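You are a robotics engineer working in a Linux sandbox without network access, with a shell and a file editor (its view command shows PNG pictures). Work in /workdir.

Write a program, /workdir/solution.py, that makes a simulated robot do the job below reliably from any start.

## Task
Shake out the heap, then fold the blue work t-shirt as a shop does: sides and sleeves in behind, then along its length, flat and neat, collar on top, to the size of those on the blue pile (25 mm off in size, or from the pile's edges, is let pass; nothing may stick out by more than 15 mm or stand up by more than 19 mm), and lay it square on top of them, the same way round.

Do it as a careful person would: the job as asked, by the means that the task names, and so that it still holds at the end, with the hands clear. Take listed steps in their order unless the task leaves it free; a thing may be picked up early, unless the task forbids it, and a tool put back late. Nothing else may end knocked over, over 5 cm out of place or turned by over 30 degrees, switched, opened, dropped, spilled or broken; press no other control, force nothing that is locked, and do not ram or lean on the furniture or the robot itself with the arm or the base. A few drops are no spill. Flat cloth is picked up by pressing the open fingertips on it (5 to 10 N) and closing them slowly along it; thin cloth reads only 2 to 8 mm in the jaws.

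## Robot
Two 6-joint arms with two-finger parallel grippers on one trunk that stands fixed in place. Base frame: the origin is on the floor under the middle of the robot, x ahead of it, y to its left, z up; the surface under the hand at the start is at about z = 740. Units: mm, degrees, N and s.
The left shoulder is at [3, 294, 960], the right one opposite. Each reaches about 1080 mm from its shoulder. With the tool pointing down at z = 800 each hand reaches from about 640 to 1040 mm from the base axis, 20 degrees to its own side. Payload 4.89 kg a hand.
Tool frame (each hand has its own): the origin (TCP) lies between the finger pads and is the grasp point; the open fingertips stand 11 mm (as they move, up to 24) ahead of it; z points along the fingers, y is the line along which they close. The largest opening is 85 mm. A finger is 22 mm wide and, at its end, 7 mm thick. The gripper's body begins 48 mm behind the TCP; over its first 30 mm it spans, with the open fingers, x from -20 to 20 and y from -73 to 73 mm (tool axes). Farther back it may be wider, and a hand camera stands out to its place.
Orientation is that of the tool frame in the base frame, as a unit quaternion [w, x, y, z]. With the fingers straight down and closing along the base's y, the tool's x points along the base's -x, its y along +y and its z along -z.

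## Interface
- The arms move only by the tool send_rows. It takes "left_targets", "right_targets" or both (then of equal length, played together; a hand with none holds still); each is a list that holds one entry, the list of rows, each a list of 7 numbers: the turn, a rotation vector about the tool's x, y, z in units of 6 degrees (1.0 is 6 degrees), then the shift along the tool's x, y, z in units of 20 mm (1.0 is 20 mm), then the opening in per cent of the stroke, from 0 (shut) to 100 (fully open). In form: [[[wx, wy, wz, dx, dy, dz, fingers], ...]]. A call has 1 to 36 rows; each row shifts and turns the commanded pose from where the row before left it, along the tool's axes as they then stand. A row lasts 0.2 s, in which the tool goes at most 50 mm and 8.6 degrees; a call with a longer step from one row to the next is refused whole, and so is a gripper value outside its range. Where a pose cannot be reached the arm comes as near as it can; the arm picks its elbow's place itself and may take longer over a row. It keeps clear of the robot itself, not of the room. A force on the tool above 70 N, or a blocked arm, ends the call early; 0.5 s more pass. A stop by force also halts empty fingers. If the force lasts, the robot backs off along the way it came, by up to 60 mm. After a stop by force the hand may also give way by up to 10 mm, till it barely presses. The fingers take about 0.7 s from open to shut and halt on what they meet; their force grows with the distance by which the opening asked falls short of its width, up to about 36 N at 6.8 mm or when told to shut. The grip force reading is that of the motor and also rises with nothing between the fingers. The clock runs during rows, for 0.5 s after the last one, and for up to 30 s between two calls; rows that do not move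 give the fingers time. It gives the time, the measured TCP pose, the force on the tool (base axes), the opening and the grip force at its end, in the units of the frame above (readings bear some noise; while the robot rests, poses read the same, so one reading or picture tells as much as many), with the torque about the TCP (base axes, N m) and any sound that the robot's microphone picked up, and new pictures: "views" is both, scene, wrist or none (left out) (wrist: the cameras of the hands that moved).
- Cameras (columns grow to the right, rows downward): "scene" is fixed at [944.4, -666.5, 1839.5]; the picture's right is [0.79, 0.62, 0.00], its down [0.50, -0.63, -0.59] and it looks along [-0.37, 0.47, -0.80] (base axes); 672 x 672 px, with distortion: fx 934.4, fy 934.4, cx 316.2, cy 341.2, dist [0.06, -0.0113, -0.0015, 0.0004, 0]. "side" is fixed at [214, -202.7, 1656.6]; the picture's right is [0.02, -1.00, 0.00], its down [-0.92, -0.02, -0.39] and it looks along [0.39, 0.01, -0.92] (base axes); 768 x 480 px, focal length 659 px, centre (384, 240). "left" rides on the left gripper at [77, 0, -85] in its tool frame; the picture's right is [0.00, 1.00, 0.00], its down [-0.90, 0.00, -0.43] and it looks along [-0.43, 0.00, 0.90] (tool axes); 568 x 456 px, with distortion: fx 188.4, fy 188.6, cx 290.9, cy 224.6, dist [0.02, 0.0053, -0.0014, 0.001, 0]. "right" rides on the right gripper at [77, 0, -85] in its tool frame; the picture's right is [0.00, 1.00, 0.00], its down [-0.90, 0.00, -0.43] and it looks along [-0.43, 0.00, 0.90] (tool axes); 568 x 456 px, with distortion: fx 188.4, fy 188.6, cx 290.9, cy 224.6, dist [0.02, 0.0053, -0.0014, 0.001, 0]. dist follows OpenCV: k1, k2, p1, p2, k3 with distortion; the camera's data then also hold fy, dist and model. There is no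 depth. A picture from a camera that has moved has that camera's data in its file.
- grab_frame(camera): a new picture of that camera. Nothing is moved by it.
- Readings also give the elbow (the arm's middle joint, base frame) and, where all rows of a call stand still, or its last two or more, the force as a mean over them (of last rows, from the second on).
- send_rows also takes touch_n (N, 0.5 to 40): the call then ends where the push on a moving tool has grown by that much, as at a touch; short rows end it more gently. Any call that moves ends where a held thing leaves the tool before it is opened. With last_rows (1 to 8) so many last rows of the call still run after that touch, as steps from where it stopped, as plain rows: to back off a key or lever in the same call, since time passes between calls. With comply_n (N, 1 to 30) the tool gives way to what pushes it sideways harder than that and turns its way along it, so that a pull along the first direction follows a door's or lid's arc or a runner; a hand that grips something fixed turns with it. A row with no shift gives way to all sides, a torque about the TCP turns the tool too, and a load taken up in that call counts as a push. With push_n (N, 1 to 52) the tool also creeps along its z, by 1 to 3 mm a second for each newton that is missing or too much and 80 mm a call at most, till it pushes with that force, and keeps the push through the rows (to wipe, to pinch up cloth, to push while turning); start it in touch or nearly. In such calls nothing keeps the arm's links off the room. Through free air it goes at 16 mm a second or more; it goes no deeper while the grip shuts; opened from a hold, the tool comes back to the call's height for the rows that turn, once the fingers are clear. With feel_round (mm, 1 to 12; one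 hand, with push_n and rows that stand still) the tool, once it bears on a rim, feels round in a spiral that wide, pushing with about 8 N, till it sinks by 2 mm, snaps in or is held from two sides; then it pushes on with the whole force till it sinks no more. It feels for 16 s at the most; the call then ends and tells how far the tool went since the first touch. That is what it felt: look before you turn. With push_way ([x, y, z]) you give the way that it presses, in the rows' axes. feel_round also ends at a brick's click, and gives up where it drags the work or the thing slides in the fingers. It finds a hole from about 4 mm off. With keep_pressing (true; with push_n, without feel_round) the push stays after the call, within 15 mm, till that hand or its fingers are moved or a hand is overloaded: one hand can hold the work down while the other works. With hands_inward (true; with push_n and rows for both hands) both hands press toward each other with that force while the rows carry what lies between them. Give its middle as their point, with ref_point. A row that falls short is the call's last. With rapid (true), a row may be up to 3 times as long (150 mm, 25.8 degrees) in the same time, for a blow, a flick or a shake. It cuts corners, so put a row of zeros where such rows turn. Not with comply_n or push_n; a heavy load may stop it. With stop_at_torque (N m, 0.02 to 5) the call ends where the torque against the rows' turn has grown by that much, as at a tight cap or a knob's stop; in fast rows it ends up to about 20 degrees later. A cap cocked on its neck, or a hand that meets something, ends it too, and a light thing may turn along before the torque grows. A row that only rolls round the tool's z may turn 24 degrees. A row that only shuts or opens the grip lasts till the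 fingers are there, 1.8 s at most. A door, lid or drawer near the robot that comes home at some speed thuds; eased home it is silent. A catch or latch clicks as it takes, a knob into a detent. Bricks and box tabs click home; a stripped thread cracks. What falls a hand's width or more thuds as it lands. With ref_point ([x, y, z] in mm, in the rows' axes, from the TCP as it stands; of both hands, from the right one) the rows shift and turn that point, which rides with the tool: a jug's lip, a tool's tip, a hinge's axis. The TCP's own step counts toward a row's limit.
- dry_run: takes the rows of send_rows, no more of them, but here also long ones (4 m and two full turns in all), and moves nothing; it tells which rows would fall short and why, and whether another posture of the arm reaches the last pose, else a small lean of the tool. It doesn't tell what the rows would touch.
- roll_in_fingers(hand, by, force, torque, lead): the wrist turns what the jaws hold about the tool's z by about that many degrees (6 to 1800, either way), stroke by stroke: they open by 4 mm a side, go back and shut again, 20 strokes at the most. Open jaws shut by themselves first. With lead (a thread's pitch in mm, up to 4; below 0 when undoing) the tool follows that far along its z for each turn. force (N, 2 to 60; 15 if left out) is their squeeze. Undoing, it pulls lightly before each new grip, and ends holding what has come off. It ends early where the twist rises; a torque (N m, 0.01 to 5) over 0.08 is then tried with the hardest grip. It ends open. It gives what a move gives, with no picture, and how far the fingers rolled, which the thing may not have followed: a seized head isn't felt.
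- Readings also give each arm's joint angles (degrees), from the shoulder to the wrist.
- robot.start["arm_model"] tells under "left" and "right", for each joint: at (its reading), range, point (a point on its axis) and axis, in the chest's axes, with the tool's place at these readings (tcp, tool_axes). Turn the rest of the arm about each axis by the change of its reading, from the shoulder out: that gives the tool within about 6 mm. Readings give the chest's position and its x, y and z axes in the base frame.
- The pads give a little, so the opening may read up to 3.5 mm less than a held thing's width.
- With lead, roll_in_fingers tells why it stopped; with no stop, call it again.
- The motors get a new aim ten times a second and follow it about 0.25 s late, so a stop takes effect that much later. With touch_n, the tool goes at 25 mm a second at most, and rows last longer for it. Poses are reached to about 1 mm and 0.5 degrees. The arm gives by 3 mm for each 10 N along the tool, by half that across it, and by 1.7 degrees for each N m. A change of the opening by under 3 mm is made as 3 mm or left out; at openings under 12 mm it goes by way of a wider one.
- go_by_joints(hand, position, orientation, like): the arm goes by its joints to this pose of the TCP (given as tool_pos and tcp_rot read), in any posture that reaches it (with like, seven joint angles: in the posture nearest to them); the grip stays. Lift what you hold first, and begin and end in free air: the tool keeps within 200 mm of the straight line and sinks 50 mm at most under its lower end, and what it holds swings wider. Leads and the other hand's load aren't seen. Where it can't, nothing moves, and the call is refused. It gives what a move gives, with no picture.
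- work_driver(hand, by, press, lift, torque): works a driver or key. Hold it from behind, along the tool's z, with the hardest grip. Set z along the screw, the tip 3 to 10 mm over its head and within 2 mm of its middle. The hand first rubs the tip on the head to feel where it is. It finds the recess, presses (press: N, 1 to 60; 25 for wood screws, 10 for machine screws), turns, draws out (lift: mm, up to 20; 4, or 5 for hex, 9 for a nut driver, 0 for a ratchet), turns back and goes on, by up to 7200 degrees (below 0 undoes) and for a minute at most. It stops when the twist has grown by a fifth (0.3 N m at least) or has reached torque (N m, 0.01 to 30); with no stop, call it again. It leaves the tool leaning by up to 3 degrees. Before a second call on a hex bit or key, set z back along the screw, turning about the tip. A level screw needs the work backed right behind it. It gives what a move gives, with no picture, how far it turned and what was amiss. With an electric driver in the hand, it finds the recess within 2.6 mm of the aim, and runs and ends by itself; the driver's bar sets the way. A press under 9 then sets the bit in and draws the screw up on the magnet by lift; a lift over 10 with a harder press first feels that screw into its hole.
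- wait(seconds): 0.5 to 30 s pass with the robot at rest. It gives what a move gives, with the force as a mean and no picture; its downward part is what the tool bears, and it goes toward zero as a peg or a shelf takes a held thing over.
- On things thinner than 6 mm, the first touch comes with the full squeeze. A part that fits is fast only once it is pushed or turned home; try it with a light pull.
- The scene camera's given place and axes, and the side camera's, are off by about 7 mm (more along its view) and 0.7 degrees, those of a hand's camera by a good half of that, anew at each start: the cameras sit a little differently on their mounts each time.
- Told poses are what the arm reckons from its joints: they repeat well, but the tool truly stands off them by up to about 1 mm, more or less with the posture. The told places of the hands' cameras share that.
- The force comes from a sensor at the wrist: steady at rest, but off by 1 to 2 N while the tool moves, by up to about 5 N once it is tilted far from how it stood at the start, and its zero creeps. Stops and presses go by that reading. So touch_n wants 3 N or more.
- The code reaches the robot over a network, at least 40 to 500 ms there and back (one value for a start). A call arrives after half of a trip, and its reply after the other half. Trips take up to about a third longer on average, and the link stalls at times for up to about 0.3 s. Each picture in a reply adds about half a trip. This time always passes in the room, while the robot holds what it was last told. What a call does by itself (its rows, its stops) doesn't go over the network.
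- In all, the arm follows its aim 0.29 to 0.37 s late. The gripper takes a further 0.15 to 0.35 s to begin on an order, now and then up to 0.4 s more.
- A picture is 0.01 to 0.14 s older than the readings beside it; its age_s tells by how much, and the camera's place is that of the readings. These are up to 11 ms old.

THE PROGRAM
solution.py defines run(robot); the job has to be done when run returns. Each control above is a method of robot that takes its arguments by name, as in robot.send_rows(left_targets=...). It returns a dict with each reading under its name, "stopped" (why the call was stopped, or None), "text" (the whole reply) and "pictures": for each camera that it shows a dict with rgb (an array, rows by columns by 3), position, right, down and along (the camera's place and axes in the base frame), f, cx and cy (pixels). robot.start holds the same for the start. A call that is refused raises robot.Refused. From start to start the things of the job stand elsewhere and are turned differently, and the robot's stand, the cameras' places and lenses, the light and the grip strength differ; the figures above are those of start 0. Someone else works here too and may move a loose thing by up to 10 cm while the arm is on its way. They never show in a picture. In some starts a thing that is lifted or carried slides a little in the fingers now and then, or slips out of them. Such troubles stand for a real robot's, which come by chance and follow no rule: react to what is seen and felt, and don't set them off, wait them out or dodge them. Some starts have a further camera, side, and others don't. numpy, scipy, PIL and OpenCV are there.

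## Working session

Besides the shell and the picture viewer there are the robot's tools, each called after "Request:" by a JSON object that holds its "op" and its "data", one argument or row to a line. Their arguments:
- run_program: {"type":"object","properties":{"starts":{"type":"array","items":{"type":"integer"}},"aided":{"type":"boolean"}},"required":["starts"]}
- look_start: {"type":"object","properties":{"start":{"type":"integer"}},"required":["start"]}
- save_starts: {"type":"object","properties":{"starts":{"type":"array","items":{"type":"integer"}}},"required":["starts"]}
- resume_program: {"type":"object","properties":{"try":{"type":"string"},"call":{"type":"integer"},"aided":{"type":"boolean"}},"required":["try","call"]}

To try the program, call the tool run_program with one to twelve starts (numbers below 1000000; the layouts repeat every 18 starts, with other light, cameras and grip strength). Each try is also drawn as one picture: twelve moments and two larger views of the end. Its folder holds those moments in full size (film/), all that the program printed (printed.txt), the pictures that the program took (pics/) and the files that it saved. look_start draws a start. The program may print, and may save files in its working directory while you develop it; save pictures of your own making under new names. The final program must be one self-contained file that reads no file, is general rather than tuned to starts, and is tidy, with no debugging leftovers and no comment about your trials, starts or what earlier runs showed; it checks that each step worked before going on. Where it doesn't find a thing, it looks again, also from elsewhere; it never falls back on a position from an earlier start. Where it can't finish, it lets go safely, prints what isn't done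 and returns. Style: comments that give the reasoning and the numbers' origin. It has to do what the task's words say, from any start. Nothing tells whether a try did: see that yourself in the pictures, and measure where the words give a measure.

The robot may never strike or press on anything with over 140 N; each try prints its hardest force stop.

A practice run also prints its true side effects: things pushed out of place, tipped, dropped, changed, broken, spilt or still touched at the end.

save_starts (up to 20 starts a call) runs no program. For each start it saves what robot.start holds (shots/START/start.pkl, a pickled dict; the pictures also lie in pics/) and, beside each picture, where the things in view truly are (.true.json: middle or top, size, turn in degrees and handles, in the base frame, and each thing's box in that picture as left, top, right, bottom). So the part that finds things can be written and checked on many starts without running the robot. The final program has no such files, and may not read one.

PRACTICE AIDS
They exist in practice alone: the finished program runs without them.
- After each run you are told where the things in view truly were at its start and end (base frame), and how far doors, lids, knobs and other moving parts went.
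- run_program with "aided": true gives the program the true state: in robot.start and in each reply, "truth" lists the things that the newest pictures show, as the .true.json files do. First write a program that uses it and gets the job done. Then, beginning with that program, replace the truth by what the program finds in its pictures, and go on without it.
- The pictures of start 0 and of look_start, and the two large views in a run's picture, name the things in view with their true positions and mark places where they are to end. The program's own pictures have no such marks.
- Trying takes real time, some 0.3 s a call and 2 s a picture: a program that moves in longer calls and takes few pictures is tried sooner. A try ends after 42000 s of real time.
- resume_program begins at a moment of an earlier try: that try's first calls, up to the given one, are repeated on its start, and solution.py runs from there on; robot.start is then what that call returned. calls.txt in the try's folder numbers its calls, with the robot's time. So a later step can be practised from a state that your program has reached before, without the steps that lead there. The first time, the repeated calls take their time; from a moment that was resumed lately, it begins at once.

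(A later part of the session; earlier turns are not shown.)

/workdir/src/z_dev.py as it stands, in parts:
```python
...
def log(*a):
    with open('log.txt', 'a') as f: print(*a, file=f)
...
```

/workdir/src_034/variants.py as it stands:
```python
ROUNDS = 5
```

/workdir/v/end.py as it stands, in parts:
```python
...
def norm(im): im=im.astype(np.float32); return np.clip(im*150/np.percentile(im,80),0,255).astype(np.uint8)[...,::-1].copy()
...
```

```bash
cd /workdir && sed -n 260,500p src/d_job.py; cat src/z_dev.py src/variants.py build.py
```

```text
        self.go(*[self.line(self.spot(x, y - aside), height) for x, aside, height in ((590, 190, 556), (320, 145, 276), (85, 100, 40))])
        self.release(["right"], then=dict(right=self.lookout("right", 340, -520)), look=True)

    def flat_place(self):
        """Where the neck is to lie and the heading of the hem from it, so that both hands reach the hem."""
        def effort(place):
            body = Rect(place[0] + LENGTH / 2 * towards(place[1]), -towards(place[1]), LENGTH, HEM)
            hem = [("left", -HEM / 2), ("right", HEM / 2), ("right", STRIP / 2)]
            total = sum(self.arms.effort(hand, at(body.point(INSET - LENGTH / 2, aside), 6)) for hand, aside in hem)
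            # For the side folds the left hand has to get under the right arm.
            (near, radii, _), (far, _, _) = [arm_shape(hand, at(body.point(side * 300, STRIP / 2), 60), posture(place[1])[None])
                                             for hand, side in zip(HANDS, (1, -1))]
            usual = np.linalg.norm(place[0] - self.spot(50, -370 - 2 * place[1]))
            return total + crowding(arms_gap(near, far[0], radii))[0] + (place[1] / 8) ** 2 + (usual / 30) ** 2
        # The shirt has to hang in front of the robot's beam, which ends at x = 165.
        return min(((self.spot(x, y - 2 * angle), angle) for x in range(0, 121, 15) for y in (-370, -340)
                    for angle in range(0, -21, -5) if self.spot(x, 0)[0] > 275 or x == 120), key=effort)

    def lay_flat(self, hem):
        """Hangs the shirt from the hem's corners and lays it down collar first, which draws it smooth."""
        ahead = -across(unit(hem[0] - hem[1]))
        self.pinch_tips({hand: (end, unit(ahead + side * across(ahead))) for hand, end, side in zip(HANDS, hem, (1, -1))})
        middle, angle, _ = self.grip_line()
        neck, way = self.flat_place()
        start = max(-90, 235 - neck[0])

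        def above(along, height):
            return self.line(neck + along * towards(way), height, way + 90)
        self.go(self.line(middle - 20 * ahead, 96, angle), above(start + 100, 676), above(start, 676))
        self.stretch(HEM)
        # Let go under that pull, a corner would spring back and flip over.
        self.span -= 12
        self.go(above(10, 616), above(LENGTH - 65, 46), above(LENGTH - 25, 6))
        self.release(HANDS)

    def fold_sides(self, body):
        """Lifts the shirt by its right fold line, so that this side hangs behind, and lays it down in an S.

        The left side lands first, on the way out; the way back lays the chest over it and the right side under it.
        """
        line, right = STRIP / 2 + LINE, across(body.axis)
        ends = dict(left=(body.point(LENGTH / 2 - 20, line), body.axis), right=(body.point(-LENGTH / 2, line), -body.axis))
        axes, close = self.hover({hand: (end - INSET * out, heading(-body.axis)) for hand, (end, out) in ends.items()},
                                 {hand: [end, end + 10 * out] for hand, (end, out) in ends.items()})
        # From close by, the collar's points (68 mm from the middle) and the side seam show where the line runs.
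        collar = V([close["left"].tip_near(place, body.axis)[0] for place in body.point(LENGTH / 2 + 10, V([-68, 68]))])
        seam = line + close["right"].edge(body.point(V([50, 80, 110]) - LENGTH / 2, line), right, 160)
        off = dict(left=body.local(collar)[:, 1].mean(), right=np.median(seam) - HEM / 2)
        points = {}
        for hand, (end, out) in ends.items():
            end = end + (off[hand] if abs(off[hand]) < 30 else 0) * right
            gap = close[hand].edge(end - 55 * out, out, 110)[0] - 55
            if not abs(gap) < 45:
                raise Trouble("the shirt's edge is not where it was seen")
            points[hand] = end + (gap - INSET) * out
        self.pinch(points, axes, 3.0)
        middle, angle, span = self.grip_line()
        angle %= 360
        # The pinches draw some cloth in, and 12 mm more make the line taut.
        self.span = span + 12
        # The hem is to end 12 mm short of the pile, with the left hand still over the table.
        left = min(self.pile.corners()[:, 1].max() + 12 + INSET + self.span, self.spot(0, -20)[1])
        end = V([self.spot(55, 0)[0], min(max(left, self.spot(0, -80)[1]), self.spot(0, -20)[1]) - self.span / 2])
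        inward = -across(body.axis)
        turn, low = STRIP + 6, STRIP - 4
        hang = end + (turn + low - 495, 0)
        centre = middle + STRIP / 2 * inward

        def lifted(point, height, part, **leg):
            return self.line(point, height, angle + part * (90 - angle), **leg)

        def laid(ahead, height, **leg):
            return self.line(end + (ahead, 0), height, **leg)
        self.go(lifted(middle, 36, 0, step=20), lifted(middle + 60 * inward + 30 * body.axis, 156, 0.09, step=30),
                lifted(centre + 0.22 * (hang - centre), 306, 0.33, step=35),
                lifted(centre + 0.65 * (hang - centre), 456, 0.67, step=35), lifted(hang, 526, 1, step=25), dict(rows=4))
        self.go(self.line(hang, 490, step=20), laid(turn, low, step=30), laid(turn - 50, low - 15, step=25),
                laid(20, 30, step=30), laid(0, 6, step=15))
        self.release(HANDS, way=(-20, 0))

    def fold_length(self, strip):
        """Lifts the strip by its fold line, so that the hem's end hangs behind, and lays both halves on the pile."""
        along = LENGTH / 2 - PRINT - FOLD_AT
        outs = dict(left=across(strip.axis), right=-across(strip.axis))
        places = strip.point(along + np.linspace(-30, 30, 7))
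        reach = V([np.median(self.cloth.edge(places, out, 200)) for out in outs.values()])
        if np.isnan(reach).any():
            reach = np.full(2, strip.width / 2)
        edges = {hand: strip.point(along) + far * outs[hand] for hand, far in zip(HANDS, reach)}
        inset = OVER + 0.15 * (reach.sum() - 270)
        axes, close = self.hover({hand: (edges[hand] - inset * out, heading(strip.axis) - 90) for hand, out in outs.items()},
                                 {hand: [edges[hand]] for hand in HANDS})
        for hand, out in outs.items():
            off = np.median(close[hand].edge(edges[hand] - 50 * out + np.outer([-15, 0, 15], strip.axis), out, 90)) - 50
            if not abs(off) < 25:
                raise Trouble("the strip is no longer where it was seen")
            edges[hand] = edges[hand] + off * out
        points = {hand: edges[hand] - inset * out for hand, out in outs.items()}
        self.pinch(points, axes, 6.0, DEEP_PINCH)
        # The chest and the back alone read 3.5 mm; with the folded-in side they read 5 to 8.
        for _ in range(2):
            thin = [hand for hand in HANDS if self.arms.width(hand) < 4.8]
            if thin:
                self.holding -= set(thin)
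                points.update({hand: points[hand] + 10 * outs[hand] for hand in thin})
                self.go(dict({hand: dict(open=DEEP_PINCH) for hand in thin}, rows=3))
                self.pinch({hand: points[hand] for hand in thin}, axes, 6.0, DEEP_PINCH + 8)
        self.span += TAUT
        self.lay_on_pile()

    def lay_on_pile(self, lift=True):
        middle, angle, _ = self.grip_line()
        angle %= 360
        pile = self.pile
        square = heading(pile.axis) + 90 + TURN

        def lifted(point, height, part, **leg):
            return self.line(point, height, angle + part * (square - angle), beyond=STIFF * (height > 100), **leg)

        def laid(along, height, **leg):
            aside = 2 + (along - END_X) * np.radians(TURN)
            return self.line(pile.point(along + 11, aside), PILE_TOP + height, square, beyond=STIFF, **leg)
        hang = pile.point(LAND)
        if lift: self.go(lifted(middle, 40, 0, step=20), lifted(middle, 230, 0, step=35),
                lifted(middle + 0.15 * (hang - middle), 420, 0.28, step=35),
                lifted(middle + 0.78 * (hang - middle), 430, 0.8, step=35),
                laid(LAND, 372, step=20), dict(rows=3, beyond=STIFF))
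        self.covered = True
        self.release(HANDS, laid(LAND, 338, step=15), laid(LAND - 35, 305, step=20), laid(10, 173, step=30),
                     laid(END_X + 42, END_H + 31, step=30), laid(END_X, END_H, step=15),
                     opening=16, way=-20 * pile.axis)

    def pile_in_reach(self):
        """Whether the left hand can hold the shirt over the pile's far end."""
        place = at(self.pile.point(LAND + 11, 80), PILE_TOP + 372)
        return arm_shape("left", place, posture(-90, *LEANS.T))[2].max() > 0

    def nudge_pile(self):
        """Draws the pile's far left corner a little toward the robot, which turns its far end to the left hand."""
        axes = posture(heading(self.pile.axis))
        start, end = [self.pile.point(self.pile.length / 2 + ahead, 112 + aside) for ahead, aside in ((50, 0), (-PUSH, 35))]
        ways = [dict(right=dict(p=at(point, height), axes=axes, open=0), step=step)
                for point, height, step in ((start, 110, 46), (start, 5, 20), (end, 5, 8), (end + 25 * self.pile.axis, 5, 20),
                                            (end + 25 * self.pile.axis, 110, 30))]
        self.go(dict(left=self.lookout("left", 219, -150)), *ways)

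    def flaws(self):
        """What is wrong with the shirt on the pile, seen from above and from the side."""
        pile, found = self.pile, []
        park = dict(left=self.lookout("left", 219, -200), right=self.lookout("right", 219, -900))
        self.go(dict(park, right=dict(p=at(pile.point(-10), 420), axes=posture(0, 8, 0), open=85)), look=True)
        cloth = Cloth(self.views(["right"], PILE_TOP + 20), self.table)
        centre = cloth.print_centre(cloth.mask)
        # With the collar, the pile measures 372 by 286 mm. Neatly laid, the print lies 60 mm behind the middle.
        if centre is None or (abs(pile.local(centre) - (-58, 0)) > 28).any():
            found.append("it does not lie square on the pile")
        elif Rect(pile.point(12), pile.axis, 372, 286).beyond(cloth.points).max() > 25:
            found.append("it sticks out beyond the pile")
        # Leant by 78 degrees, a hand has its camera below it, level with the top of the shirt.
        ways = [(hand, dict(p=at(pile.centre - 290 * towards(way), 135), axes=posture(way, 78, way), open=85))
                for hand in HANDS for way in range(-100, -79, 5)]
        hand, way = min(ways, key=lambda option: self.arms.pair_costs(
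            {hand: (pose["p"], pose["axes"][None], 0) for hand, pose in dict(park, **dict([option])).items()}))
        above = {hand: dict(way, p=way["p"] + 120 * UP)}
        self.go({OTHER[hand]: park[OTHER[hand]]}, above, {hand: way}, look=True)
        peak = self.peak = peak_height(self.arms.last["pictures"][hand], pile)
        self.go(above, park)
        # A folded shirt is 20 mm thick and may stand up by 19 more; this look is good to 3 mm.
        if not 15 < peak < 20 + 19 + 4:
            found.append("it does not lie flat on the pile")
        return found

    def take_off(self, misses):
        """Takes the shirt back by a corner of its fold; a sleeve then hangs lowest and is the end to begin with."""
        point = self.pile.point(-135 + 50 * misses, -90 + 30 * misses)
        self.pinch(dict(right=point), self.grip_axes(dict(right=(point, heading(self.pile.axis) - 90)), (0, 45, 90)),
                   PILE_TOP + 22, DEEP_PINCH)
        self.put_down(["right"])
        self.best_end = 0

    def next_step(self, cloth, afresh):
        """Does what the state of the loose shirt calls for, or begins afresh."""
        # Lying flat it covers 0.95 of its length times its width, with the shoulders still folded over under 0.8.
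        flat = cloth.area > 0.85 * LENGTH * HEM
        for step, find, likely in ((self.fold_length, find_strip, True), (self.fold_sides, find_flat, flat),
                                   (self.lay_flat, find_hem, not flat)):
            found = likely and not afresh and find(cloth)
            if found:
                return step(found)
        if flat:
            # If it lies on its face, beginning with the sleeve on the right turns it over.
            self.best_end = -125 if cloth.print_centre(cloth.mask) is None else 105
        return self.spread(cloth)

    def work(self):
        """Looks and acts in turn, so that each look checks the step before it. Gives what is left undone."""
        failures, nudges, attempts = 0, 0, 0
        undone = ["the shirt is not folded"]
        for rounds_left in range(ROUNDS, 0, -1):
            try:
                if self.table is None:
                    self.find_room()
                if failures and self.let_go():
                    self.best_end = 180
                # After trouble the next look is from another place.
                cloth = self.overview((0, 60, -60)[failures % 3])
                if cloth is None:
                    undone = self.flaws()
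                    # Folding anew takes up to seven rounds.
                    if not undone or attempts >= REDO or rounds_left < 8:
                        return undone
                    print(f"Folding it anew: {'; '.join(undone)}.")
                    self.take_off(min(failures, 2))
                    attempts += 1
                    undone = ["the shirt is not folded"]
                elif nudges < 2 and not self.covered and not self.pile_in_reach():
                    nudges += 1
                    self.nudge_pile()
                else:
                    self.next_step(cloth, failures >= 2)
                failures = 0
            except Trouble as trouble:
                print(f"Trying again: {trouble}.")
                failures += 1
        return undone


def run(robot):
    job = Job(robot)
    undone = job.work()
    try:
        job.let_go()
    except Trouble as trouble:
        undone.append(f"the hands may not be clear ({trouble})")
    print(f"Not done: {'; '.join(undone)}." if undone else "The shirt lies folded on the pile.")


# ======== development hooks
import os, time, traceback, pickle, re
np.set_printoptions(precision=1, suppress=True, linewidth=200)
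def log(*a):
    with open('log.txt', 'a') as f: print(*a, file=f)
class DevArms(Arms):
    def plan(s, legs, turn=8.3):
        t0 = time.process_time(); tr, g = super().plan(legs, turn); s.tr = tr; cpu = round(time.process_time() - t0, 1)
        log('  -- rows', len(next(iter(tr.values()))), {k: round(float(v)) for k, v in g.items()}, 'lean', {h: round(float(np.degrees(np.arccos(min(1, min(-x[1][2, 2] for x in v)))))) for h, v in tr.items()}, 'cpu', cpu)
        if g['room'] < 25:
            for h, v in tr.items():
                b, r, _ = arm_shape(h, V([x[0] for x in v]), V([x[1] for x in v])); q = b - V([*s.corner, 0.])
                d = V([np.linalg.norm(np.maximum(np.maximum(lo - q, q - hi), 0), axis=2) - r for lo, hi in ROOM]); k, i, j = np.unravel_index(d.argmin(), d.shape)
                if d.min() < 25: log('     NEAR', h, 'back right rack shelf brL brR bike'.split()[k], 'row', i, 'ball', j, round(d.min()), q[i, j])
        if os.environ.get('TRACE'):
            for h, v in tr.items(): log('     ', h, ' '.join(f'{np.degrees(np.arccos(min(1,-x[1][2, 2]))):.0f}@{heading(x[1][:, 2]):.0f}' for x in v[::3] + v[-1:]))
        return tr, g
    def note(s, t):
        r = s.last; s.calls = getattr(s, 'calls', 0) + 1
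        log('     real', round(time.time() - t), 'clock', r['clock'], r['stopped'] or '', [l for l in r['text'].split('\n') if re.search('reach|leant|sound|left the', l)] or '')
        for h in HANDS: log('     ', h, s.pos(h) - V([*s.corner, TOP]), 'err', s.pos(h) - s.tr[h][-1][0] if h in s.tr else '', 'F', r[h + '_force'], 'w', r[h + '_gripper_width'], r[h + '_grasp_force'])
        for o in r.get('truth') or []:
            if o['name'] == 'blue work t-shirt': log('      truth', (V(o['own_corners']) - V([*s.corner, TOP])).astype(int).tolist(), 'neck', V(o['neck']) - V([*s.corner, TOP]), 'open', o['lies_open'], 'top', o['top_z'] - TOP)
    def move(s, *legs, **kw):
        t = time.time(); r = super().move(*legs, **kw); s.note(t); return r
    def send(s, *a, **kw):
        t = time.time(); super().send(*a, **kw); log('  -- send', kw); s.note(t)
COUNT = [0]
def snap(job, cloth, name, marks=(), rects=(), views=None):
    COUNT[0] += 1
    vs = views or cloth.dev_views
    w = V([v.seen + 0.02 for v in vs])[..., None]
    im = np.ascontiguousarray((V([v.rgb for v in vs]) * w).sum(0) / w.sum(0) * (0.6 + 0.6 * cloth.seen[..., None]))
    im[cloth.mask ^ morph(cloth.mask, cv2.MORPH_ERODE, 2)] = (255, 0, 0)
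    for r in [job.pile, *rects]:
        if r: cv2.polylines(im, [np.round(cell(r.corners())).astype(np.int32)], True, (255, 255, 0), 1)
    for m in marks: cv2.circle(im, tuple(int(round(v)) for v in cell(m)), 3, (0, 255, 0), -1)
    (c0, r0), (c1, r1) = cell(job.spot(-60, -1120)).astype(int), cell(job.spot(820, 50)).astype(int)
    cv2.imwrite(f'look{COUNT[0]:02d}_{name}.png', np.clip(im[max(r0, 0):r1, max(c0, 0):c1], 0, 255).astype(np.uint8)[::-1, ::-1, ::-1])
_init = Cloth.__init__
def _keep(s, views, *a, **k): _init(s, views, *a, **k); s.dev_views = views
Cloth.__init__ = _keep
class DevJob(Job):
    def __init__(s, robot):
        super().__init__(robot); s.arms = DevArms(robot)
    def keep(s, name): pickle.dump((s.arms.last, s.arms.corner, s.pile and vars(s.pile)), open(f'state{COUNT[0]:02d}_{name}.pkl', 'wb'))
    def overview(s, *a):
        c = super().overview(*a)
        if c is None: log('OVERVIEW nothing loose', s.cloth.area); return c
        hem = find_hem(c) if c.area else None
        strip = c.area and find_strip(c); body = c.area > 266000 and find_flat(c)
        snap(s, c, 'over', hem or (), [r for r in (strip, body) if r]); s.keep('over')
        log('OVERVIEW', COUNT[0], 'corner', s.arms.corner, 'pile', s.pile.centre, round(heading(s.pile.axis), 1), round(s.pile.length), round(s.pile.width), 'area', c.area, 'hem', hem, *[(n, r.centre - s.arms.corner, round(heading(r.axis), 1), round(r.width)) for n, r in (('strip', strip), ('body', body)) if r])
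        return c
    def flaws(s):
        log('===== flaws'); COUNT[0] += 1; go = s.go; names = ['end', 'side']
        def spy(*a, **k):
            go(*a, **k)
            if k.get('look'): s.arms.last['hand'] = min(HANDS, key=lambda h: s.arms.pos(h)[2]); s.keep(names.pop(0))
        s.go = spy
        try: r = super().flaws()
        finally: del s.go
        log('FLAWS', r, s.peak); STEPS.append(f'peak {s.peak:.0f} {r}'); return r
    def loose_cloth(s, hands=HANDS, needed=True):
        c = super().loose_cloth(hands, needed)
        if len(hands) == 2: return c
        snap(s, c, 'loose', find_hem(c) or ()); s.keep('loose'); log('LOOSE', COUNT[0], c.area, find_hem(c)); return c
    def pinch(s, points, axes, *a, **k):
        log('PINCH', {h: (p - s.arms.corner, round(roll_of(axes[h]))) for h, p in points.items()}); super().pinch(points, axes, *a, **k)
    def hover(s, grips, *a, **k):
        log('HOVER', {h: (g[0] - s.arms.corner, round(g[1])) for h, g in grips.items()}); r = super().hover(grips, *a, **k); s.keep('hover'); return r
for _n in ('spread', 'shake_and_lay', 'lay_flat', 'fold_sides', 'fold_length', 'put_down', 'nudge_pile', 'take_off'):
    def _wrap(n):
        def f(s, *a):
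            log('=====', n, time.strftime('%T')); STEPS.append(n[:1] + n.partition('_')[2][:1]); return getattr(Job, n)(s, *a)
        return f
    setattr(DevJob, _n, _wrap(_n))
STEPS = []
def from_hang(job):
    job.holding = set(HANDS); _, angle, job.span = job.grip_line(); job.span = globals().get('SPAN', job.span)
    job.twist = {h: wrap(roll_of(job.arms.axes(h)) - angle) for h in HANDS}
    job.lay_on_pile(lift=job.arms.pos('left')[2] < TOP + 100); job.flaws()
def peek(job, name):
    pics = {c: job.robot.grab_frame(camera=c)['pictures'][c] for c in ('scene', 'left', 'right')}
    COUNT[0] += 1; pickle.dump((job.arms.last, pics), open(f'peek{COUNT[0]:02d}_{name}.pkl', 'wb'))
    o = [o for o in job.arms.last.get('truth') or [] if o['name'] == 'blue work t-shirt']
    m, a, sp = job.grip_line(); G = Rect(m, towards(a - 90), 0, 0)
    if o: print(name, 'span', round(sp), 'F', job.arms.force('right')[:2], 'neck', G.local(V(o[0]['neck'][:2])).round(), round(o[0]['neck'][2] - job.arms.pos('left')[2]))
def run(robot):
    import glob
    start = int(re.search(r'start(\d+)', os.getcwd()).group(1))
    G = globals(); G['start'] = start
    exec(open('/workdir/src/variants.py').read(), G)
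    for f in sorted(glob.glob(f'/workdir/queue/{start}_*.py')):
        try: os.rename(f, 'variant.py')
        except OSError:
            try: __import__('shutil').move(f, 'variant.py')
            except OSError: continue
        log('VARIANT', f, open('variant.py').read()); exec(open('variant.py').read(), G); break
    job = G.get('JOB', DevJob)(robot)
    try:
        if robot.start['clock'] > 0:
            _, job.arms.corner, pile = pickle.load(open(sorted(glob.glob(f"/workdir/runs/{G.get('SRC', '019')}_start{start}/state*_over.pkl"))[-1], 'rb'))
            job.pile = Rect(**pile); job.table = polygon(job.spot(0, 0) + V([[-30, 0], [DEPTH, 0], [DEPTH, -WIDTH], [-30, -WIDTH]]))
            job.find_room = lambda: None
        G['experiment'](job) if 'experiment' in G else job.work()
    except Exception:
        log(traceback.format_exc()); print(traceback.format_exc()[-300:])
    print(*STEPS)
ROUNDS = 9; REDO = 0
import sys
parts=[open(f'/workdir/src/{f}.py').read() for f in ('a_motion','b_vision','c_find','d_job')]
s=''.join(parts)
if 'final' not in sys.argv: s+=open('/workdir/src/z_dev.py').read()
open('/workdir/solution.py','w').write(s)
```

```bash
cd /workdir && ls runs | tail -14 && grep -n -E "=====|meet|OVERVIEW|rows" runs/038_start84/log.txt | cut -c1-220 | head -70; cat fake.py
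```

```text
036_start55
037_start55
038_start61
038_start72
038_start73
038_start74
038_start75
038_start77
038_start83
038_start84
038_start85
038_start86
038_start87
038_start88
1:  -- rows 6 {'room': 40, 'limits': 107, 'arms': 272} lean {'left': 10, 'right': 10} cpu 0.1
6:  -- rows 2 {'room': 118, 'limits': 132, 'arms': 296} lean {'left': 10, 'right': 10} cpu 0.0
11:OVERVIEW 1 corner [224. 292.] pile [ 431.7 -574.8] 2.4 343 273 area 39008.0 hem None
12:===== spread 02:07:14
14:  -- rows 15 {'room': 113, 'limits': 117, 'arms': 120} lean {'left': 7} cpu 0.0
20:  -- rows 4 {'room': 74, 'limits': 130, 'arms': 103} lean {'left': 0} cpu 0.0
35:  -- rows 39 {'room': 81, 'limits': 50, 'arms': 110} lean {'left': 72, 'right': 12} cpu 0.3
42:  -- rows 12 {'room': 153, 'limits': 209, 'arms': 373} lean {'right': 7} cpu 0.0
48:  -- rows 4 {'room': 74, 'limits': 209, 'arms': 369} lean {'right': 0} cpu 0.0
63:===== shake_and_lay 02:19:31
64:  -- rows 17 {'room': 55, 'limits': 67, 'arms': 376} lean {'left': 12, 'right': 0} cpu 0.4
69:  -- rows 2 {'room': 34, 'limits': 87, 'arms': 440} lean {'left': 12, 'right': 0} cpu 0.0
74:  -- rows 11 {'room': 62, 'limits': 84, 'arms': 431} lean {'left': 24, 'right': 12} cpu 0.7
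79:  -- rows 27 {'room': 35, 'limits': 37, 'arms': 403} lean {'left': 36, 'right': 36} cpu 0.7
84:  -- rows 20 {'room': 116, 'limits': 37, 'arms': 369} lean {'right': 12} cpu 0.0
90:  -- rows 8 {'room': 61, 'limits': 45, 'arms': 379} lean {'left': 12} cpu 0.0
95:  -- rows 12 {'room': 58, 'limits': 105, 'arms': 323} lean {'left': 12, 'right': 12} cpu 0.2
100:OVERVIEW 4 corner [224. 292.] pile [ 431.7 -574.8] 2.4 343 273 area 253516.0 hem [array([784.,  84.]), array([ 770., -366.])]
101:===== lay_flat 02:31:16
103:  -- rows 12 {'room': 41, 'limits': 73, 'arms': 232} lean {'left': 18, 'right': 7} cpu 0.2
109:  -- rows 4 {'room': 35, 'limits': 100, 'arms': 258} lean {'left': 18, 'right': 0} cpu 0.0
124:  -- rows 24 {'room': 43, 'limits': 38, 'arms': 249} lean {'left': 24, 'right': 0} cpu 0.6
129:  -- rows 1 {'room': 97, 'limits': 23, 'arms': 392} lean {'left': 0, 'right': 0} cpu 0.0
134:  -- rows 22 {'room': 37, 'limits': 39, 'arms': 292} lean {'left': 36, 'right': 0} cpu 0.6
139:  -- rows 9 {'room': 38, 'limits': 91, 'arms': 295} lean {'left': 36, 'right': 0} cpu 0.1
144:  -- rows 15 {'room': 50, 'limits': 107, 'arms': 304} lean {'left': 32, 'right': 10} cpu 0.3
149:OVERVIEW 5 corner [224. 292.] pile [ 431.4 -575. ] 2.4 343 273 area 317528.0 hem [array([970.,  34.]), array([ 852., -402.])] ('body', array([ 369.6, -392.7]), 165.1, 479)
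150:===== fold_sides 02:41:00
152:  -- rows 15 {'room': 96, 'limits': 119, 'arms': 42} lean {'left': 7, 'right': 7} cpu 0.3
158:  -- rows 5 {'room': 73, 'limits': 161, 'arms': 36} lean {'left': 0, 'right': 0} cpu 0.0
173:  -- rows 39 {'room': 31, 'limits': 73, 'arms': 36} lean {'left': 12, 'right': 0} cpu 0.8
178:  -- rows 32 {'room': 42, 'limits': 41, 'arms': 371} lean {'left': 24, 'right': 24} cpu 0.7
183:  -- rows 9 {'room': 46, 'limits': 40, 'arms': 370} lean {'left': 12, 'right': 24} cpu 0.2
188:  -- rows 15 {'room': 45, 'limits': 65, 'arms': 323} lean {'left': 12, 'right': 21} cpu 0.2
193:OVERVIEW 6 corner [224. 292.] pile [ 431.5 -576.9] 2.1 342 271 area 178136.0 hem None ('strip', array([ 177.4, -353.2]), 90.2, 266)
194:===== fold_length 02:53:42
196:  -- rows 15 {'room': 116, 'limits': 161, 'arms': 68} lean {'left': 7, 'right': 7} cpu 0.3
202:  -- rows 5 {'room': 72, 'limits': 140, 'arms': 32} lean {'left': 6, 'right': 6} cpu 0.0
217:  -- rows 38 {'room': 91, 'limits': 38, 'arms': 35} lean {'left': 72, 'right': 12} cpu 0.7
222:  -- rows 34 {'room': 93, 'limits': 25, 'arms': 12} lean {'left': 72, 'right': 24} cpu 0.9
223:     real 140 clock 162.2  ['right hand out of reach, approached as far as the arm can: row 11 (row 11: the arm would meet the other arm; short by 16.0 mm and 0.0 degrees)']
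227:  -- rows 17 {'room': 106, 'limits': 52, 'arms': 27} lean {'left': 48, 'right': 10} cpu 0.3
232:OVERVIEW nothing loose 204.0
233:===== flaws
234:  -- rows 3 {'room': 112, 'limits': 160, 'arms': 331} lean {'left': 10, 'right': 9} cpu 0.0
239:  -- rows 22 {'room': 54, 'limits': 56, 'arms': 159} lean {'left': 78, 'right': 10} cpu 0.0
244:  -- rows 19 {'room': 94, 'limits': 56, 'arms': 159} lean {'left': 78, 'right': 12} cpu 0.2
import sys,pickle,os,copy
os.makedirs('/tmp/fk_start0',exist_ok=True); os.chdir('/tmp/fk_start0')
exec(open('/workdir/solution.py').read())
from v.t2 import TAB,PIL
LINES=[]
exec(os.environ.get('VAR',''))
def log(*a): LINES.append(' '.join(map(str,a)))
def snap(*a,**k): pass
DevJob.keep=lambda *a: None
class F:
    Refused=KeyError
    def __init__(s,i):
        s.start=pickle.load(open(f'/workdir/shots/{i}/start.pkl','rb')); s.st=dict(s.start); s.st.update(stopped=None,text='',clock=0.)
    def send_rows(s,**k):
        st=dict(s.st)
        for h in HANDS:
            if h+'_targets' not in k: continue
            rows=k[h+'_targets'][0]; assert len(rows)<=36
            if 'touch_n' in k: rows=rows[:max(1,len(rows)//2)]
            p=V(st[h+'_tool_pos'],float); R=Rotation.from_quat(np.roll(st[h+'_tcp_rot'],-1))
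            m=3 if k.get('rapid') else 1
            for r in rows:
                assert np.linalg.norm(r[3:6])*20<=50*m and np.linalg.norm(r[:3])*6<=8.6*m and 0<=r[6]<=100,r
                p=p+R.apply(V(r[3:6])*20); R=R*Rotation.from_rotvec(V(r[:3])*6,degrees=True)
            st[h+'_tool_pos']=p; st[h+'_tcp_rot']=np.roll(R.as_quat(),1); st[h+'_gripper_width']=max(rows[-1][6]*.85,4)
        st['clock']=round(st['clock']+.5+.2*len(rows),1); s.st=st; return st
class FV:
    def __init__(s,mask,ink): s.seen=np.ones_like(mask); s.blue=(mask&~ink)*1.; s.rgb=None
    def behind(s,p): return polygon(p.corners(14))
def inkof(r): return polygon(Rect(r.point(LENGTH/2-PRINT),r.axis,100,110).corners())
class FJ(DevJob):
    ink=np.zeros(GRID.shape[:2],bool)
    def views(s,hands=HANDS,height=3): return [FV(s.mask,s.ink)]
    def loose_cloth(s,hands=HANDS,needed=True):
        if len(hands)==2: return super().loose_cloth(hands,needed)
        s.n+=1; S=lambda *p: polygon(V([s.spot(*q) for q in p]))
        s.mask=[S((150,-60),(495,-440),(380,-480),(200,-200)),S((110,-30),(500,-300),(520,-480),(110,-730)),S((110,-140),(580,-140),(580,-615),(110,-615))][min(s.n-1,2)]
        return super().loose_cloth(hands)
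for i in map(int,sys.argv[2:] or range(18)):
    LINES.clear(); j=FJ(F(i)); j.arms.corner=V(TAB[i],float); j.n=0
    j.table=polygon(j.spot(0, 0) + V([[-30, 0], [DEPTH, 0], [DEPTH, -WIDTH], [-30, -WIDTH]]))
    j.pile=Rect(V(PIL[i][:2])+V([-10,-3]),towards(PIL[i][2]+89),343,273)
    tip=V(pickle.load(open(__import__('glob').glob(f'/workdir/runs/01[78]_start{i}/b.pkl')[0],'rb'))['truth'][0]['own_corners'][2][:2])+V([-10,15])
    def over(): j.go(dict(left=j.lookout("left", 219,-250),right=j.lookout("right", 219,-830))); return j.loose_cloth()
    def over0(): j.go(dict(left=j.lookout('left', 219,-250),right=j.lookout('right', 219,-830)))
    try:
        j.mask=polygon(V([tip,tip+(250,-60),tip+(250,150)])); j.best_end=180; j.spread(over())
        j.next_step(over(),False)
        neck,way=j.flat_place(); b=Rect(neck+330*towards(way),-towards(way),660,475); j.mask=polygon(Rect(b.point(-10),b.axis,640,475).corners()); j.ink=inkof(b)
        j.next_step(over(),False)
        m=j.grip_line()[0]; yl=max(min(j.pile.corners()[:,1].max()+632,j.spot(0,-20)[1]),j.spot(0,-80)[1])
        b=Rect((j.spot(48+STRIP/2,0)[0],yl+36-330),(0,1),660,STRIP); j.mask=polygon(b.corners()); j.ink=inkof(b)
        if not j.pile_in_reach():
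            j.nudge_pile(); ax=towards(heading(j.pile.axis)+15); j.pile=Rect(j.pile.centre-30*j.pile.axis,ax,343,273); print('nudged',j.pile_in_reach(),arm_shape('left', at(j.pile.point(LAND + 11, 80), PILE_TOP + 372), posture(-90, *LEANS.T))[2].max())
        j.next_step(over(),False)
        over(); j.mask=polygon(j.pile.corners()); j.flaws(); j.take_off(0); j.holding=set(HANDS); j.put_down(HANDS); j.put_down(['left'])
    except Trouble as e: LINES.append('TROUBLE '+str(e)); print('TROUBLE',e)
    print(i,'clock',j.arms.last['clock'],'flat',j.flat_place()[0]-j.arms.corner,j.flat_place()[1])
    for l in LINES:
        if l.startswith('====='): stage=l.split()[1]
        m=re.search(r"'room': (-?\d+), 'limits': (-?\d+), 'arms': (-?\d+)",l)
        if sys.argv[1]=='v' or 'NEAR' in l or (m and min(map(int,m.groups()))<int(sys.argv[1])): print('   ',stage if 'stage' in dir() else '',l)
```

```bash
cd /workdir && grep -h -o -E "\['[^]]*(reach|leant)[^]]*\]" runs/03[0-8]_start*/log.txt | cut -c1-200 | sort | uniq -c | sort -rn | head -20; grep -l "out of reach" runs/03[0-8]_start*/log.txt; python - <<'E'
import re,glob,numpy as np
for f in sorted(glob.glob('runs/038_start*/log.txt')):
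    L=open(f).read().split('\n'); worst=[]
    for i,l in enumerate(L):
        m=re.search(r'err \[([^\]]*)\]',l)
        if m:
            e=np.linalg.norm([float(x) for x in m.group(1).split()])
            j=i
            while ' real ' not in L[j]: j-=1
            if e>9 and 'send' not in L[j-1] and 'touch' not in L[j] : worst.append((round(e),L[j][-60:].strip()[:40]))
    print(f[5:17],worst[:5])
E
```

```text
      1 ['right hand out of reach, approached as far as the arm can: row 5 (row 5: joint 3 at its end (1 is at the shoulder); short by 1.0 mm and 0.0 degrees)']
      1 ['right hand out of reach, approached as far as the arm can: row 11 (row 11: the arm would meet the other arm; short by 16.0 mm and 0.0 degrees)']
runs/030_start32/log.txt
runs/035_start60/log.txt
runs/035_start68/log.txt
runs/038_start84/log.txt
038_start61/ [(26, "se now lies on the row's line, as far al"), (26, "se now lies on the row's line, as far al"), (21, "se now lies on the row's line, as far al"), (20, "se now lies on the row's line, as far al")]
038_start72/ [(38, "se now lies on the row's line, as far al"), (38, "se now lies on the row's line, as far al")]
038_start73/ [(45, "se now lies on the row's line, as far al"), (45, "se now lies on the row's line, as far al"), (39, "se now lies on the row's line, as far al"), (40, "se now lies on the row's line, as far al"), (159, "se now lies on the row's line, as far al")]
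038_start74/ [(34, "se now lies on the row's line, as far al"), (35, "se now lies on the row's line, as far al")]
038_start75/ [(32, "se now lies on the row's line, as far al"), (33, "se now lies on the row's line, as far al"), (11, "se now lies on the row's line, as far al"), (11, "se now lies on the row's line, as far al")]
038_start77/ [(55, "se now lies on the row's line, as far al"), (55, "se now lies on the row's line, as far al"), (51, "se now lies on the row's line, as far al"), (49, "se now lies on the row's line, as far al"), (11, "se now lies on the row's line, as far al")]
038_start83/ [(59, "se now lies on the row's line, as far al"), (59, "se now lies on the row's line, as far al"), (43, "se now lies on the row's line, as far al"), (44, "se now lies on the row's line, as far al"), (13, "se now lies on the row's line, as far al")]
038_start84/ [(42, "se now lies on the row's line, as far al"), (42, "se now lies on the row's line, as far al"), (249, 'ould meet the other arm; short by 16.0 m'), (273, 'ould meet the other arm; short by 16.0 m')]
038_start85/ [(16, "se now lies on the row's line, as far al"), (16, "se now lies on the row's line, as far al"), (27, "se now lies on the row's line, as far al"), (27, "se now lies on the row's line, as far al")]
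038_start86/ [(51, "se now lies on the row's line, as far al"), (51, "se now lies on the row's line, as far al"), (10, "se now lies on the row's line, as far al"), (9, "se now lies on the row's line, as far al")]
038_start87/ [(14, "se now lies on the row's line, as far al"), (14, "se now lies on the row's line, as far al"), (34, "se now lies on the row's line, as far al"), (34, "se now lies on the row's line, as far al")]
038_start88/ [(25, "se now lies on the row's line, as far al"), (24, "se now lies on the row's line, as far al"), (11, "se now lies on the row's line, as far al"), (11, "se now lies on the row's line, as far al")]
```

```bash
cd /workdir && grep -n -B2 -A3 "row's line" runs/038_start73/log.txt | cut -c1-260 | tail -42; for f in runs/030_start32 runs/035_start60 runs/035_start68; do grep -A2 -B1 "out of reach" $f/log.txt | cut -c1-250; done
```

```text
--
300-  -- rows 6 {'room': 21, 'limits': 56, 'arms': 343} lean {'left': 12, 'right': 24} cpu 0.0
301-     NEAR right right row 5 ball 14 21 [   97.1 -1070.9  1573.3]
302:     real 36 clock 231.6 stopped in row 2 (right hand): the force on the tool changed by as much as was asked; the commanded pose now lies on the row's line, as far along as the tool got 
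303-      left [ 309.9 -274.1  615.3] err [  -2.  -159.3    0.9] F [0.2, -2.3, -0.4] w 4.2 34.2
304-      right [ 309.2 -726.   615.9] err [  0.9 158.8   0.5] F [1.1, 2.3, -0.9] w 3.4 34.8
305-      truth [[273, -257, 337], [309, -351, 189], [247, -739, 536], [335, -268, 317]] neck [ 315. -596.  449.] open 0.11 top 638.0
--
439-      truth [[274, -220, 179], [308, -212, 624], [364, -730, 501], [244, -744, 76]] neck [ 291. -842.  441.] open 0.15 top 637.0
440-  -- rows 3 {'room': 62, 'limits': 43, 'arms': 414} lean {'left': 12, 'right': 12} cpu 0.0
441:     real 15 clock 334.4 stopped in row 1 (right hand): the force on the tool changed by as much as was asked; the commanded pose now lies on the row's line, as far along as the tool got 
442-      left [ 309.3 -198.3  616.1] err [  0.3 -85.7  -0.6] F [0.9, -2.8, 0.0] w 4.2 11.8
443-      right [ 307.  -796.9  614.7] err [ 0.2 85.7  0.8] F [-0.1, 2.4, -1.3] w 3.0 34.6
444-      truth [[289, -226, 181], [309, -196, 624], [367, -721, 515], [266, -738, 77]] neck [ 287. -853.  440.] open 0.13 top 638.0
--
528-      truth [[288, -555, 229], [260, -814, 574], [350, -674, 204], [306, -209, 612]] neck [ 340. -324.  320.] open 0.2 top 641.0
529-  -- rows 3 {'room': 62, 'limits': 43, 'arms': 414} lean {'left': 12, 'right': 12} cpu 0.0
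530:     real 36 clock 402.1 stopped in row 3 (right hand): the force on the tool changed by as much as was asked; the commanded pose now lies on the row's line, as far along as the tool got 
531-      left [ 310.9 -154.8  613.9] err [ -0.7 -40.8  -1.1] F [0.3, -2.3, -0.1] w 3.4 35.3
532-      right [ 307.8 -843.8  613.9] err [ 0.3 40.1 -0.4] F [0.0, 2.2, -1.3] w 2.7 34.4
533-      truth [[275, -547, 284], [256, -865, 575], [345, -671, 238], [306, -154, 610]] neck [ 320. -318.  346.] open 0.17 top 640.0
--
577-      truth [[319, -261, 106], [281, -719, 88], [325, -797, 618], [304, -202, 613]] neck [ 374. -465.  464.] open 0.19 top 642.0
578-  -- rows 2 {'room': 64, 'limits': 43, 'arms': 415} lean {'left': 12, 'right': 12} cpu 0.0
579:     real 35 clock 437.0 stopped in row 1 (left hand): the force on the tool changed by as much as was asked; the commanded pose now lies on the row's line, as far along as the tool got 
580-      left [ 308.8 -168.9  616.7] err [  1.2 -55.4  -0.5] F [0.5, -2.9, -0.7] w 3.4 34.8
581-      right [ 310.1 -826.5  613.9] err [-0.7 57.  -0.7] F [0.0, 2.4, -1.1] w 3.4 34.6
582-      truth [[290, -264, 116], [284, -723, 111], [324, -828, 618], [305, -169, 613]] neck [ 342. -467.  503.] open 0.14 top 642.0
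--
715-      truth [[352, -785, 610], [384, -572, 211], [338, -269, 616], [276, -766, 602]] neck [ 277. -425.  452.] open 0.21 top 635.0
716-  -- rows 3 {'room': 65, 'limits': 45, 'arms': 413} lean {'left': 11, 'right': 12} cpu 0.0
717:     real 42 clock 545.2 stopped in row 2 (right hand): the force on the tool changed by as much as was asked; the commanded pose now lies on the row's line, as far along as the tool got 
718-      left [ 309.8 -175.9  614.2] err [  0.1 -60.6  -0.8] F [-0.2, -2.1, -0.1] w 3.4 34.4
719-      right [ 310.8 -824.5  612.4] err [-0.3 60.8  0.1] F [-0.1, 2.3, -1.1] w 3.0 34.8
720-      truth [[351, -834, 606], [362, -559, 242], [341, -220, 620], [278, -809, 604]] neck [ 275. -429.  513.] open 0.2 top 635.0
--
765-  -- rows 3 {'room': 22, 'limits': 71, 'arms': 411} lean {'left': 12, 'right': 24} cpu 0.0
766-     NEAR right right row 2 ball 14 22 [   97.9 -1070.   1572.6]
767:     real 22 clock 582.2 stopped in row 1 (left hand): the force on the tool changed by as much as was asked; the commanded pose now lies on the row's line, as far along as the tool got 
768-      left [ 313.4 -236.6  613.7] err [  -0.2 -122.3   -0.6] F [-0.6, -2.7, -0.4] w 3.4 34.5
769-      right [ 309.8 -762.7  614.5] err [  0.9 121.6  -0.2] F [0.6, 2.2, -0.9] w 3.4 35.2
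770-      truth [[259, -817, 177], [309, -765, 621], [315, -270, 634], [319, -335, 8]] neck [ 270. -181.  350.] open 0.11 top 643.0
  -- rows 11 {'room': 85, 'limits': 35, 'arms': 105} lean {'left': 10, 'right': 78} cpu 0.0
     real 3 clock 178.1  ["right hand out of reach, approached as far as the arm can: row 8 (row 8: the arm would meet the robot's body; short by 5.0 mm and 1.0 degrees)"]
      left [ 218.8 -200.   526.3] err [-0.2 -0.   0.3] F [-0.4, 0.3, 0.6] w 50.4 0.0
      right [ -29.9 -618.2  254.7] err [  5.2   2.  119.7] F [2.6, 0.5, 0.0] w 84.9 0.1
--
  -- rows 1 {'room': 153, 'limits': 35, 'arms': 162} lean {'right': 78} cpu 0.0
     real 1 clock 179.0  ["right hand out of reach, approached as far as the arm can: row 1 (row 1: the arm would meet the robot's body; short by 6.0 mm and 1.0 degrees)"]
      left [ 218.8 -200.1  526.4] err  F [-0.4, 0.1, 0.3] w 50.4 0.0
      right [ -29.6 -618.2  254.7] err [ 5.4  2.  -0.3] F [2.4, 1.5, -0.6] w 84.9 0.2
  -- send {'push_n': 8.0}
     real 98 clock 106.9  ['right hand out of reach, approached as far as the arm can: row 5 (row 5: joint 3 at its end (1 is at the shoulder); short by 1.0 mm and 0.0 degrees)']
      left [  30.5 -508.8    1.4] err [ 1.  -0.8  0.4] F [-1.7, 1.5, 10.4] w 33.6 1.4
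      right [ 633.8 -603.3    5.3] err [ 1.8 -1.6  0.4] F [-0.5, -0.1, 7.9] w 33.6 1.8
  -- rows 11 {'room': 77, 'limits': 33, 'arms': 98} lean {'left': 10, 'right': 78} cpu 0.0
     real 3 clock 188.8  ["right hand out of reach, approached as far as the arm can: row 8 (row 8: the arm would meet the robot's body; short by 8.0 mm and 2.0 degrees)"]
      left [ 218.2 -200.4  526.3] err [-0.8 -0.4  0.3] F [-0.1, -0.1, 0.4] w 49.6 0.1
      right [ -31.  -612.1  254.5] err [  6.5   2.7 119.5] F [0.6, 1.9, 1.0] w 84.8 0.1
--
  -- rows 1 {'room': 153, 'limits': 33, 'arms': 160} lean {'right': 78} cpu 0.0
     real 1 clock 190.1  ["right hand out of reach, approached as far as the arm can: row 1 (row 1: the arm would meet the robot's body; short by 7.0 mm and 2.0 degrees)"]
      left [ 218.2 -200.3  526.3] err  F [-0.2, 0.0, 0.1] w 49.6 0.0
      right [ -31.8 -612.7  254.4] err [ 5.7  2.1 -0.6] F [0.8, 2.6, 0.9] w 84.8 0.1
```

```bash
cd /workdir && cat v/end.py v/len.py; python v/len.py 038; python v/end.py 038 61 72 74 75 77 85 86 87 88
```

```text
# usage: end.py runs [starts]  -> v/e.png (top view in the pile's true frame + two silhouettes with height lines at 20 and 38 over the pile)
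import sys,os; sys.path.insert(0,'/workdir')
from vt import *
from v.t2 import PIL
def norm(im): im=im.astype(np.float32); return np.clip(im*150/np.percentile(im,80),0,255).astype(np.uint8)[...,::-1].copy()
def ortho(cam,c,yaw,h,s=1.0,L=215,W=200):
    ax=towards(yaw); u,w=np.mgrid[L:-L:-1/s,W:-W:-1/s]
    P=np.dstack([c[0]+u*ax[0]-w*ax[1],c[1]+u*ax[1]+w*ax[0],np.full(u.shape,TOP+h)])
    return cv2.remap(cam['rgb'],project(cam,P)[0].astype(np.float32),None,cv2.INTER_CUBIC)
def elev(cam,c,W=260):
    d=unit(V(c[:2])-V(cam['position'][:2])); z,w=np.mgrid[110:-15:-1.,W:-W:-2*W/400]
    P=np.dstack([c[0]-w*d[1],c[1]+w*d[0],TOP+z]); im=norm(cv2.remap(cam['rgb'],project(cam,P)[0].astype(np.float32),None,cv2.INTER_CUBIC))
    for h in (39,59,77): im[110-h,::6]=(0,255,255)
    cv2.putText(im,f"az {heading(d):.0f} eye {cam['position'][2]-779:.0f}",(4,120),0,.4,(0,255,255)); return im
if __name__=='__main__':
  ims=[];lab=[]
  for d in sorted(sum([glob.glob(f'/workdir/runs/{r}_start*') for r in sys.argv[1].split(',')],[]),key=lambda d:(d.split('/')[-1][:3],int(d.split('start')[1]))):
    st=int(d.split('start')[1])
    if sys.argv[2:] and str(st) not in sys.argv[2:]: continue
    for f in sorted(glob.glob(d+'/state*_end.pkl')):
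      last,corner,pile=pickle.load(open(f,'rb')); p=PIL[st%18]
      im=norm(ortho(last['pictures']['right'],p,p[2]+90,58))
      cv2.rectangle(im,(200-143,215-186),(200+143,215+186),(0,255,255),1)
      col=[im]
      for n in ('side','diag'):
        g=f.replace('_end','_'+n)
        if os.path.exists(g): r=pickle.load(open(g,'rb'))[0]; col.append(elev(r['pictures'][r.get('hand','right')],p))
      ims.append(np.vstack(col)); lab.append(d.split('/')[-1]+' '+(open(d+'/variant.py').readline().strip()[:30] if os.path.exists(d+'/variant.py') else ''))
      for o in last.get('truth') or []:
        if o['name']=='blue work t-shirt':
            R_=Rect(p[:2],towards(p[2]+90),1,1); L=lambda q: np.round(np.append(R_.local(V(q[:2])),q[2]-779)).astype(int).tolist()
            print(d.split('/')[-1],'top',o['top_z']-779,'mid',L(o['centre']),'neck',L(o['neck']),'corners',[L(q) for q in o['corners']],'own',[L(q) for q in o['own_corners']])
  cv2.imwrite('/workdir/v/e.png',mont(ims,min(len(ims),3 if len(ims)<7 else 4),400,lab))
import sys,os,re; sys.path.insert(0,'/workdir')
from vt import *
from v.t2 import PIL
for d in sorted(sum([glob.glob(f'/workdir/runs/{r}_start*') for r in sys.argv[1].split(',')],[])):
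    st=int(d.split('start')[1]); p=PIL[st%18]; R=Rect(p[:2],towards(p[2]+90),1,1)
    fs=sorted(glob.glob(d+'/state*_end.pkl'))
    if not fs: continue
    last,corner,pile=pickle.load(open(fs[-1],'rb'))
    o=[o for o in last['truth'] if o['name']=='blue work t-shirt'][0]
    c=V([R.local(V(q[:2])) for q in o['corners']]); near=c[c[:,0]<0]; far=c[c[:,0]>0]
    t=open(d+'/log.txt').read(); fl=t[t.rindex('===== fold_length'):]
    w=re.findall(r' w ([\d.]+)',fl); 
    strip=re.findall(r"'strip', array\(\[(.*?)\]\), ([-\d.]+), (\d+)",t)[-1]
    # truth just before the last fold
    so=pickle.load(open(sorted(glob.glob(d+'/state*_over.pkl'))[-1],'rb'))[0]; o0=[o for o in so['truth'] if o['name']=='blue work t-shirt'][0]
    pin=re.findall(r"array\(\[\s*([-\d.]+)\s*,\s+([-\d.]+)\s*\]\)",re.findall(r'PINCH.*',fl)[0]); pin=V(pin,float)+corner
    ax=across(unit(pin[0]-pin[1])); ax=ax*np.sign(ax[1]); nk=V(o0['neck'][:2])-pin.mean(0)
    print(st,'pile est',R.local(pile['centre']).round(),round(heading(pile['axis'])-p[2]-90,1),'fold',near[:,0].mean().round(),near[:,1].mean().round(),'sh',far[:,0].mean().round(),far[:,1].mean().round(),'W',np.ptp(near[:,1]).round(),np.ptp(far[:,1]).round(),'neck',R.local(V(o['neck'][:2])).round(),'top',o['top_z']-779,'| strip',strip[1:],'top',o0['top_z']-740,'neck from pinch',round(nk@ax),round(nk@across(ax)),'w',w[6:8],len(re.findall('PINCH',fl)))
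61 pile est [-47. -24.] 17.4 fold -203.0 -66.0 sh 129.0 15.0 W 265.0 294.0 neck [146.  34.] top 37.0 | strip ('90.9', '267') top 29.0 neck from pinch 376 8 w ['6.8', '6.5'] 1
72 pile est [-15.  -9.] -0.6 fold -177.0 -2.0 sh 154.0 -11.0 W 272.0 319.0 neck [191.  -1.] top 38.0 | strip ('89.0', '271') top 46.0 neck from pinch 373 20 w ['6.8', '7.3'] 1
74 pile est [-11. -10.] 0.4 fold -179.0 -9.0 sh 155.0 5.0 W 286.0 288.0 neck [179.  20.] top 40.0 | strip ('89.1', '279') top 29.0 neck from pinch 363 22 w ['7.1', '7.1'] 1
75 pile est [-13.  -4.] 0.1 fold -178.0 4.0 sh 163.0 11.0 W 277.0 297.0 neck [191.   9.] top 40.0 | strip ('89.7', '273') top 23.0 neck from pinch 370 11 w ['7.2', '7.5'] 1
77 pile est [-13.  -5.] -0.0 fold -178.0 -1.0 sh 168.0 -5.0 W 248.0 287.0 neck [177.  30.] top 42.0 | strip ('90.0', '264') top 32.0 neck from pinch 367 19 w ['7.2', '4.8'] 1
84 pile est [-15.  -4.] -0.9 fold -4.0 139.0 sh 144.0 -50.0 W 0.0 233.0 neck [195.   9.] top 107.0 | strip ('90.2', '266') top 31.0 neck from pinch 363 13 w ['7.5', '8.0'] 1
85 pile est [-8. -4.] 0.3 fold -176.0 -3.0 sh 160.0 7.0 W 265.0 310.0 neck [190.  21.] top 41.0 | strip ('90.1', '266') top 24.0 neck from pinch 371 14 w ['6.2', '5.9'] 1
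86 pile est [-12.  -9.] -0.4 fold -181.0 -2.0 sh 169.0 2.0 W 273.0 274.0 neck [189.  -6.] top 40.0 | strip ('89.5', '269') top 34.0 neck from pinch 368 2 w ['6.4', '6.8'] 1
87 pile est [ -9. -10.] -0.7 fold -169.0 -4.0 sh 168.0 19.0 W 271.0 277.0 neck [186.  11.] top 38.0 | strip ('89.6', '272') top 36.0 neck from pinch 365 15 w ['6.8', '7.2'] 1
88 pile est [-10.  -3.] 0.4 fold -172.0 -4.0 sh 161.0 1.0 W 269.0 302.0 neck [180.   9.] top 40.0 | strip ('89.2', '264') top 29.0 neck from pinch 364 14 w ['6.4', '7.2'] 1
038_start61 top 37.0 mid [-44, -23, 14] neck [146, 34, -11] corners [[157, -132, -4], [101, 161, 21], [-236, 66, 17], [-169, -199, 11]] own [[32, 65, 10], [75, -71, 7], [63, -18, 1], [51, 18, 14]]
038_start72 top 38.0 mid [-10, -9, 11] neck [191, -1, -7] corners [[165, 149, 17], [-173, 133, 15], [-181, -138, 16], [142, -170, -20]] own [[99, 59, 7], [96, -83, 6], [95, -48, 5], [95, -20, 10]]
038_start74 top 40.0 mid [-17, -6, 13] neck [179, 20, 2] corners [[154, -139, 14], [155, 149, 4], [-178, 134, 24], [-180, -152, 6]] own [[92, 66, 13], [94, -98, 7], [102, -63, 9], [87, 23, 23]]
038_start75 top 40.0 mid [-14, 5, 13] neck [191, 9, -2] corners [[161, -138, 10], [165, 159, -4], [-185, 142, 21], [-172, -135, 31]] own [[91, 71, 9], [91, -79, 7], [80, -8, 3], [93, -15, 22]]
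038_start77 top 42.0 mid [-9, -3, 14] neck [177, 30, 8] corners [[167, -149, 16], [169, 138, 25], [-178, 123, 30], [-177, -125, 25]] own [[99, 50, 15], [99, -82, 7], [117, -26, 6], [84, 6, 18]]
038_start85 top 41.0 mid [-10, 2, 12] neck [190, 21, -2] corners [[164, -148, 19], [155, 162, -11], [-181, 130, 16], [-170, -135, 15]] own [[102, 69, 7], [100, -67, 7], [104, -13, 4], [96, -13, 21]]
038_start86 top 40.0 mid [-15, -3, 13] neck [189, -6, 2] corners [[164, 139, 24], [-179, 134, 11], [-182, -139, 12], [174, -136, 11]] own [[93, 77, 12], [96, -72, 13], [60, -2, 6], [98, -12, 16]]
038_start87 top 38.0 mid [-9, -2, 13] neck [186, 11, 1] corners [[165, 157, 5], [-167, 132, 17], [-171, -139, 6], [172, -119, 13]] own [[115, 62, 7], [94, -83, 10], [96, -47, 7], [104, -15, 14]]
038_start88 top 40.0 mid [-10, -4, 13] neck [180, 9, 2] corners [[166, -150, 17], [156, 152, 5], [-171, 130, 29], [-173, -138, 11]] own [[108, 74, 4], [87, -82, 18], [88, -28, 22], [99, 4, 17]]
```

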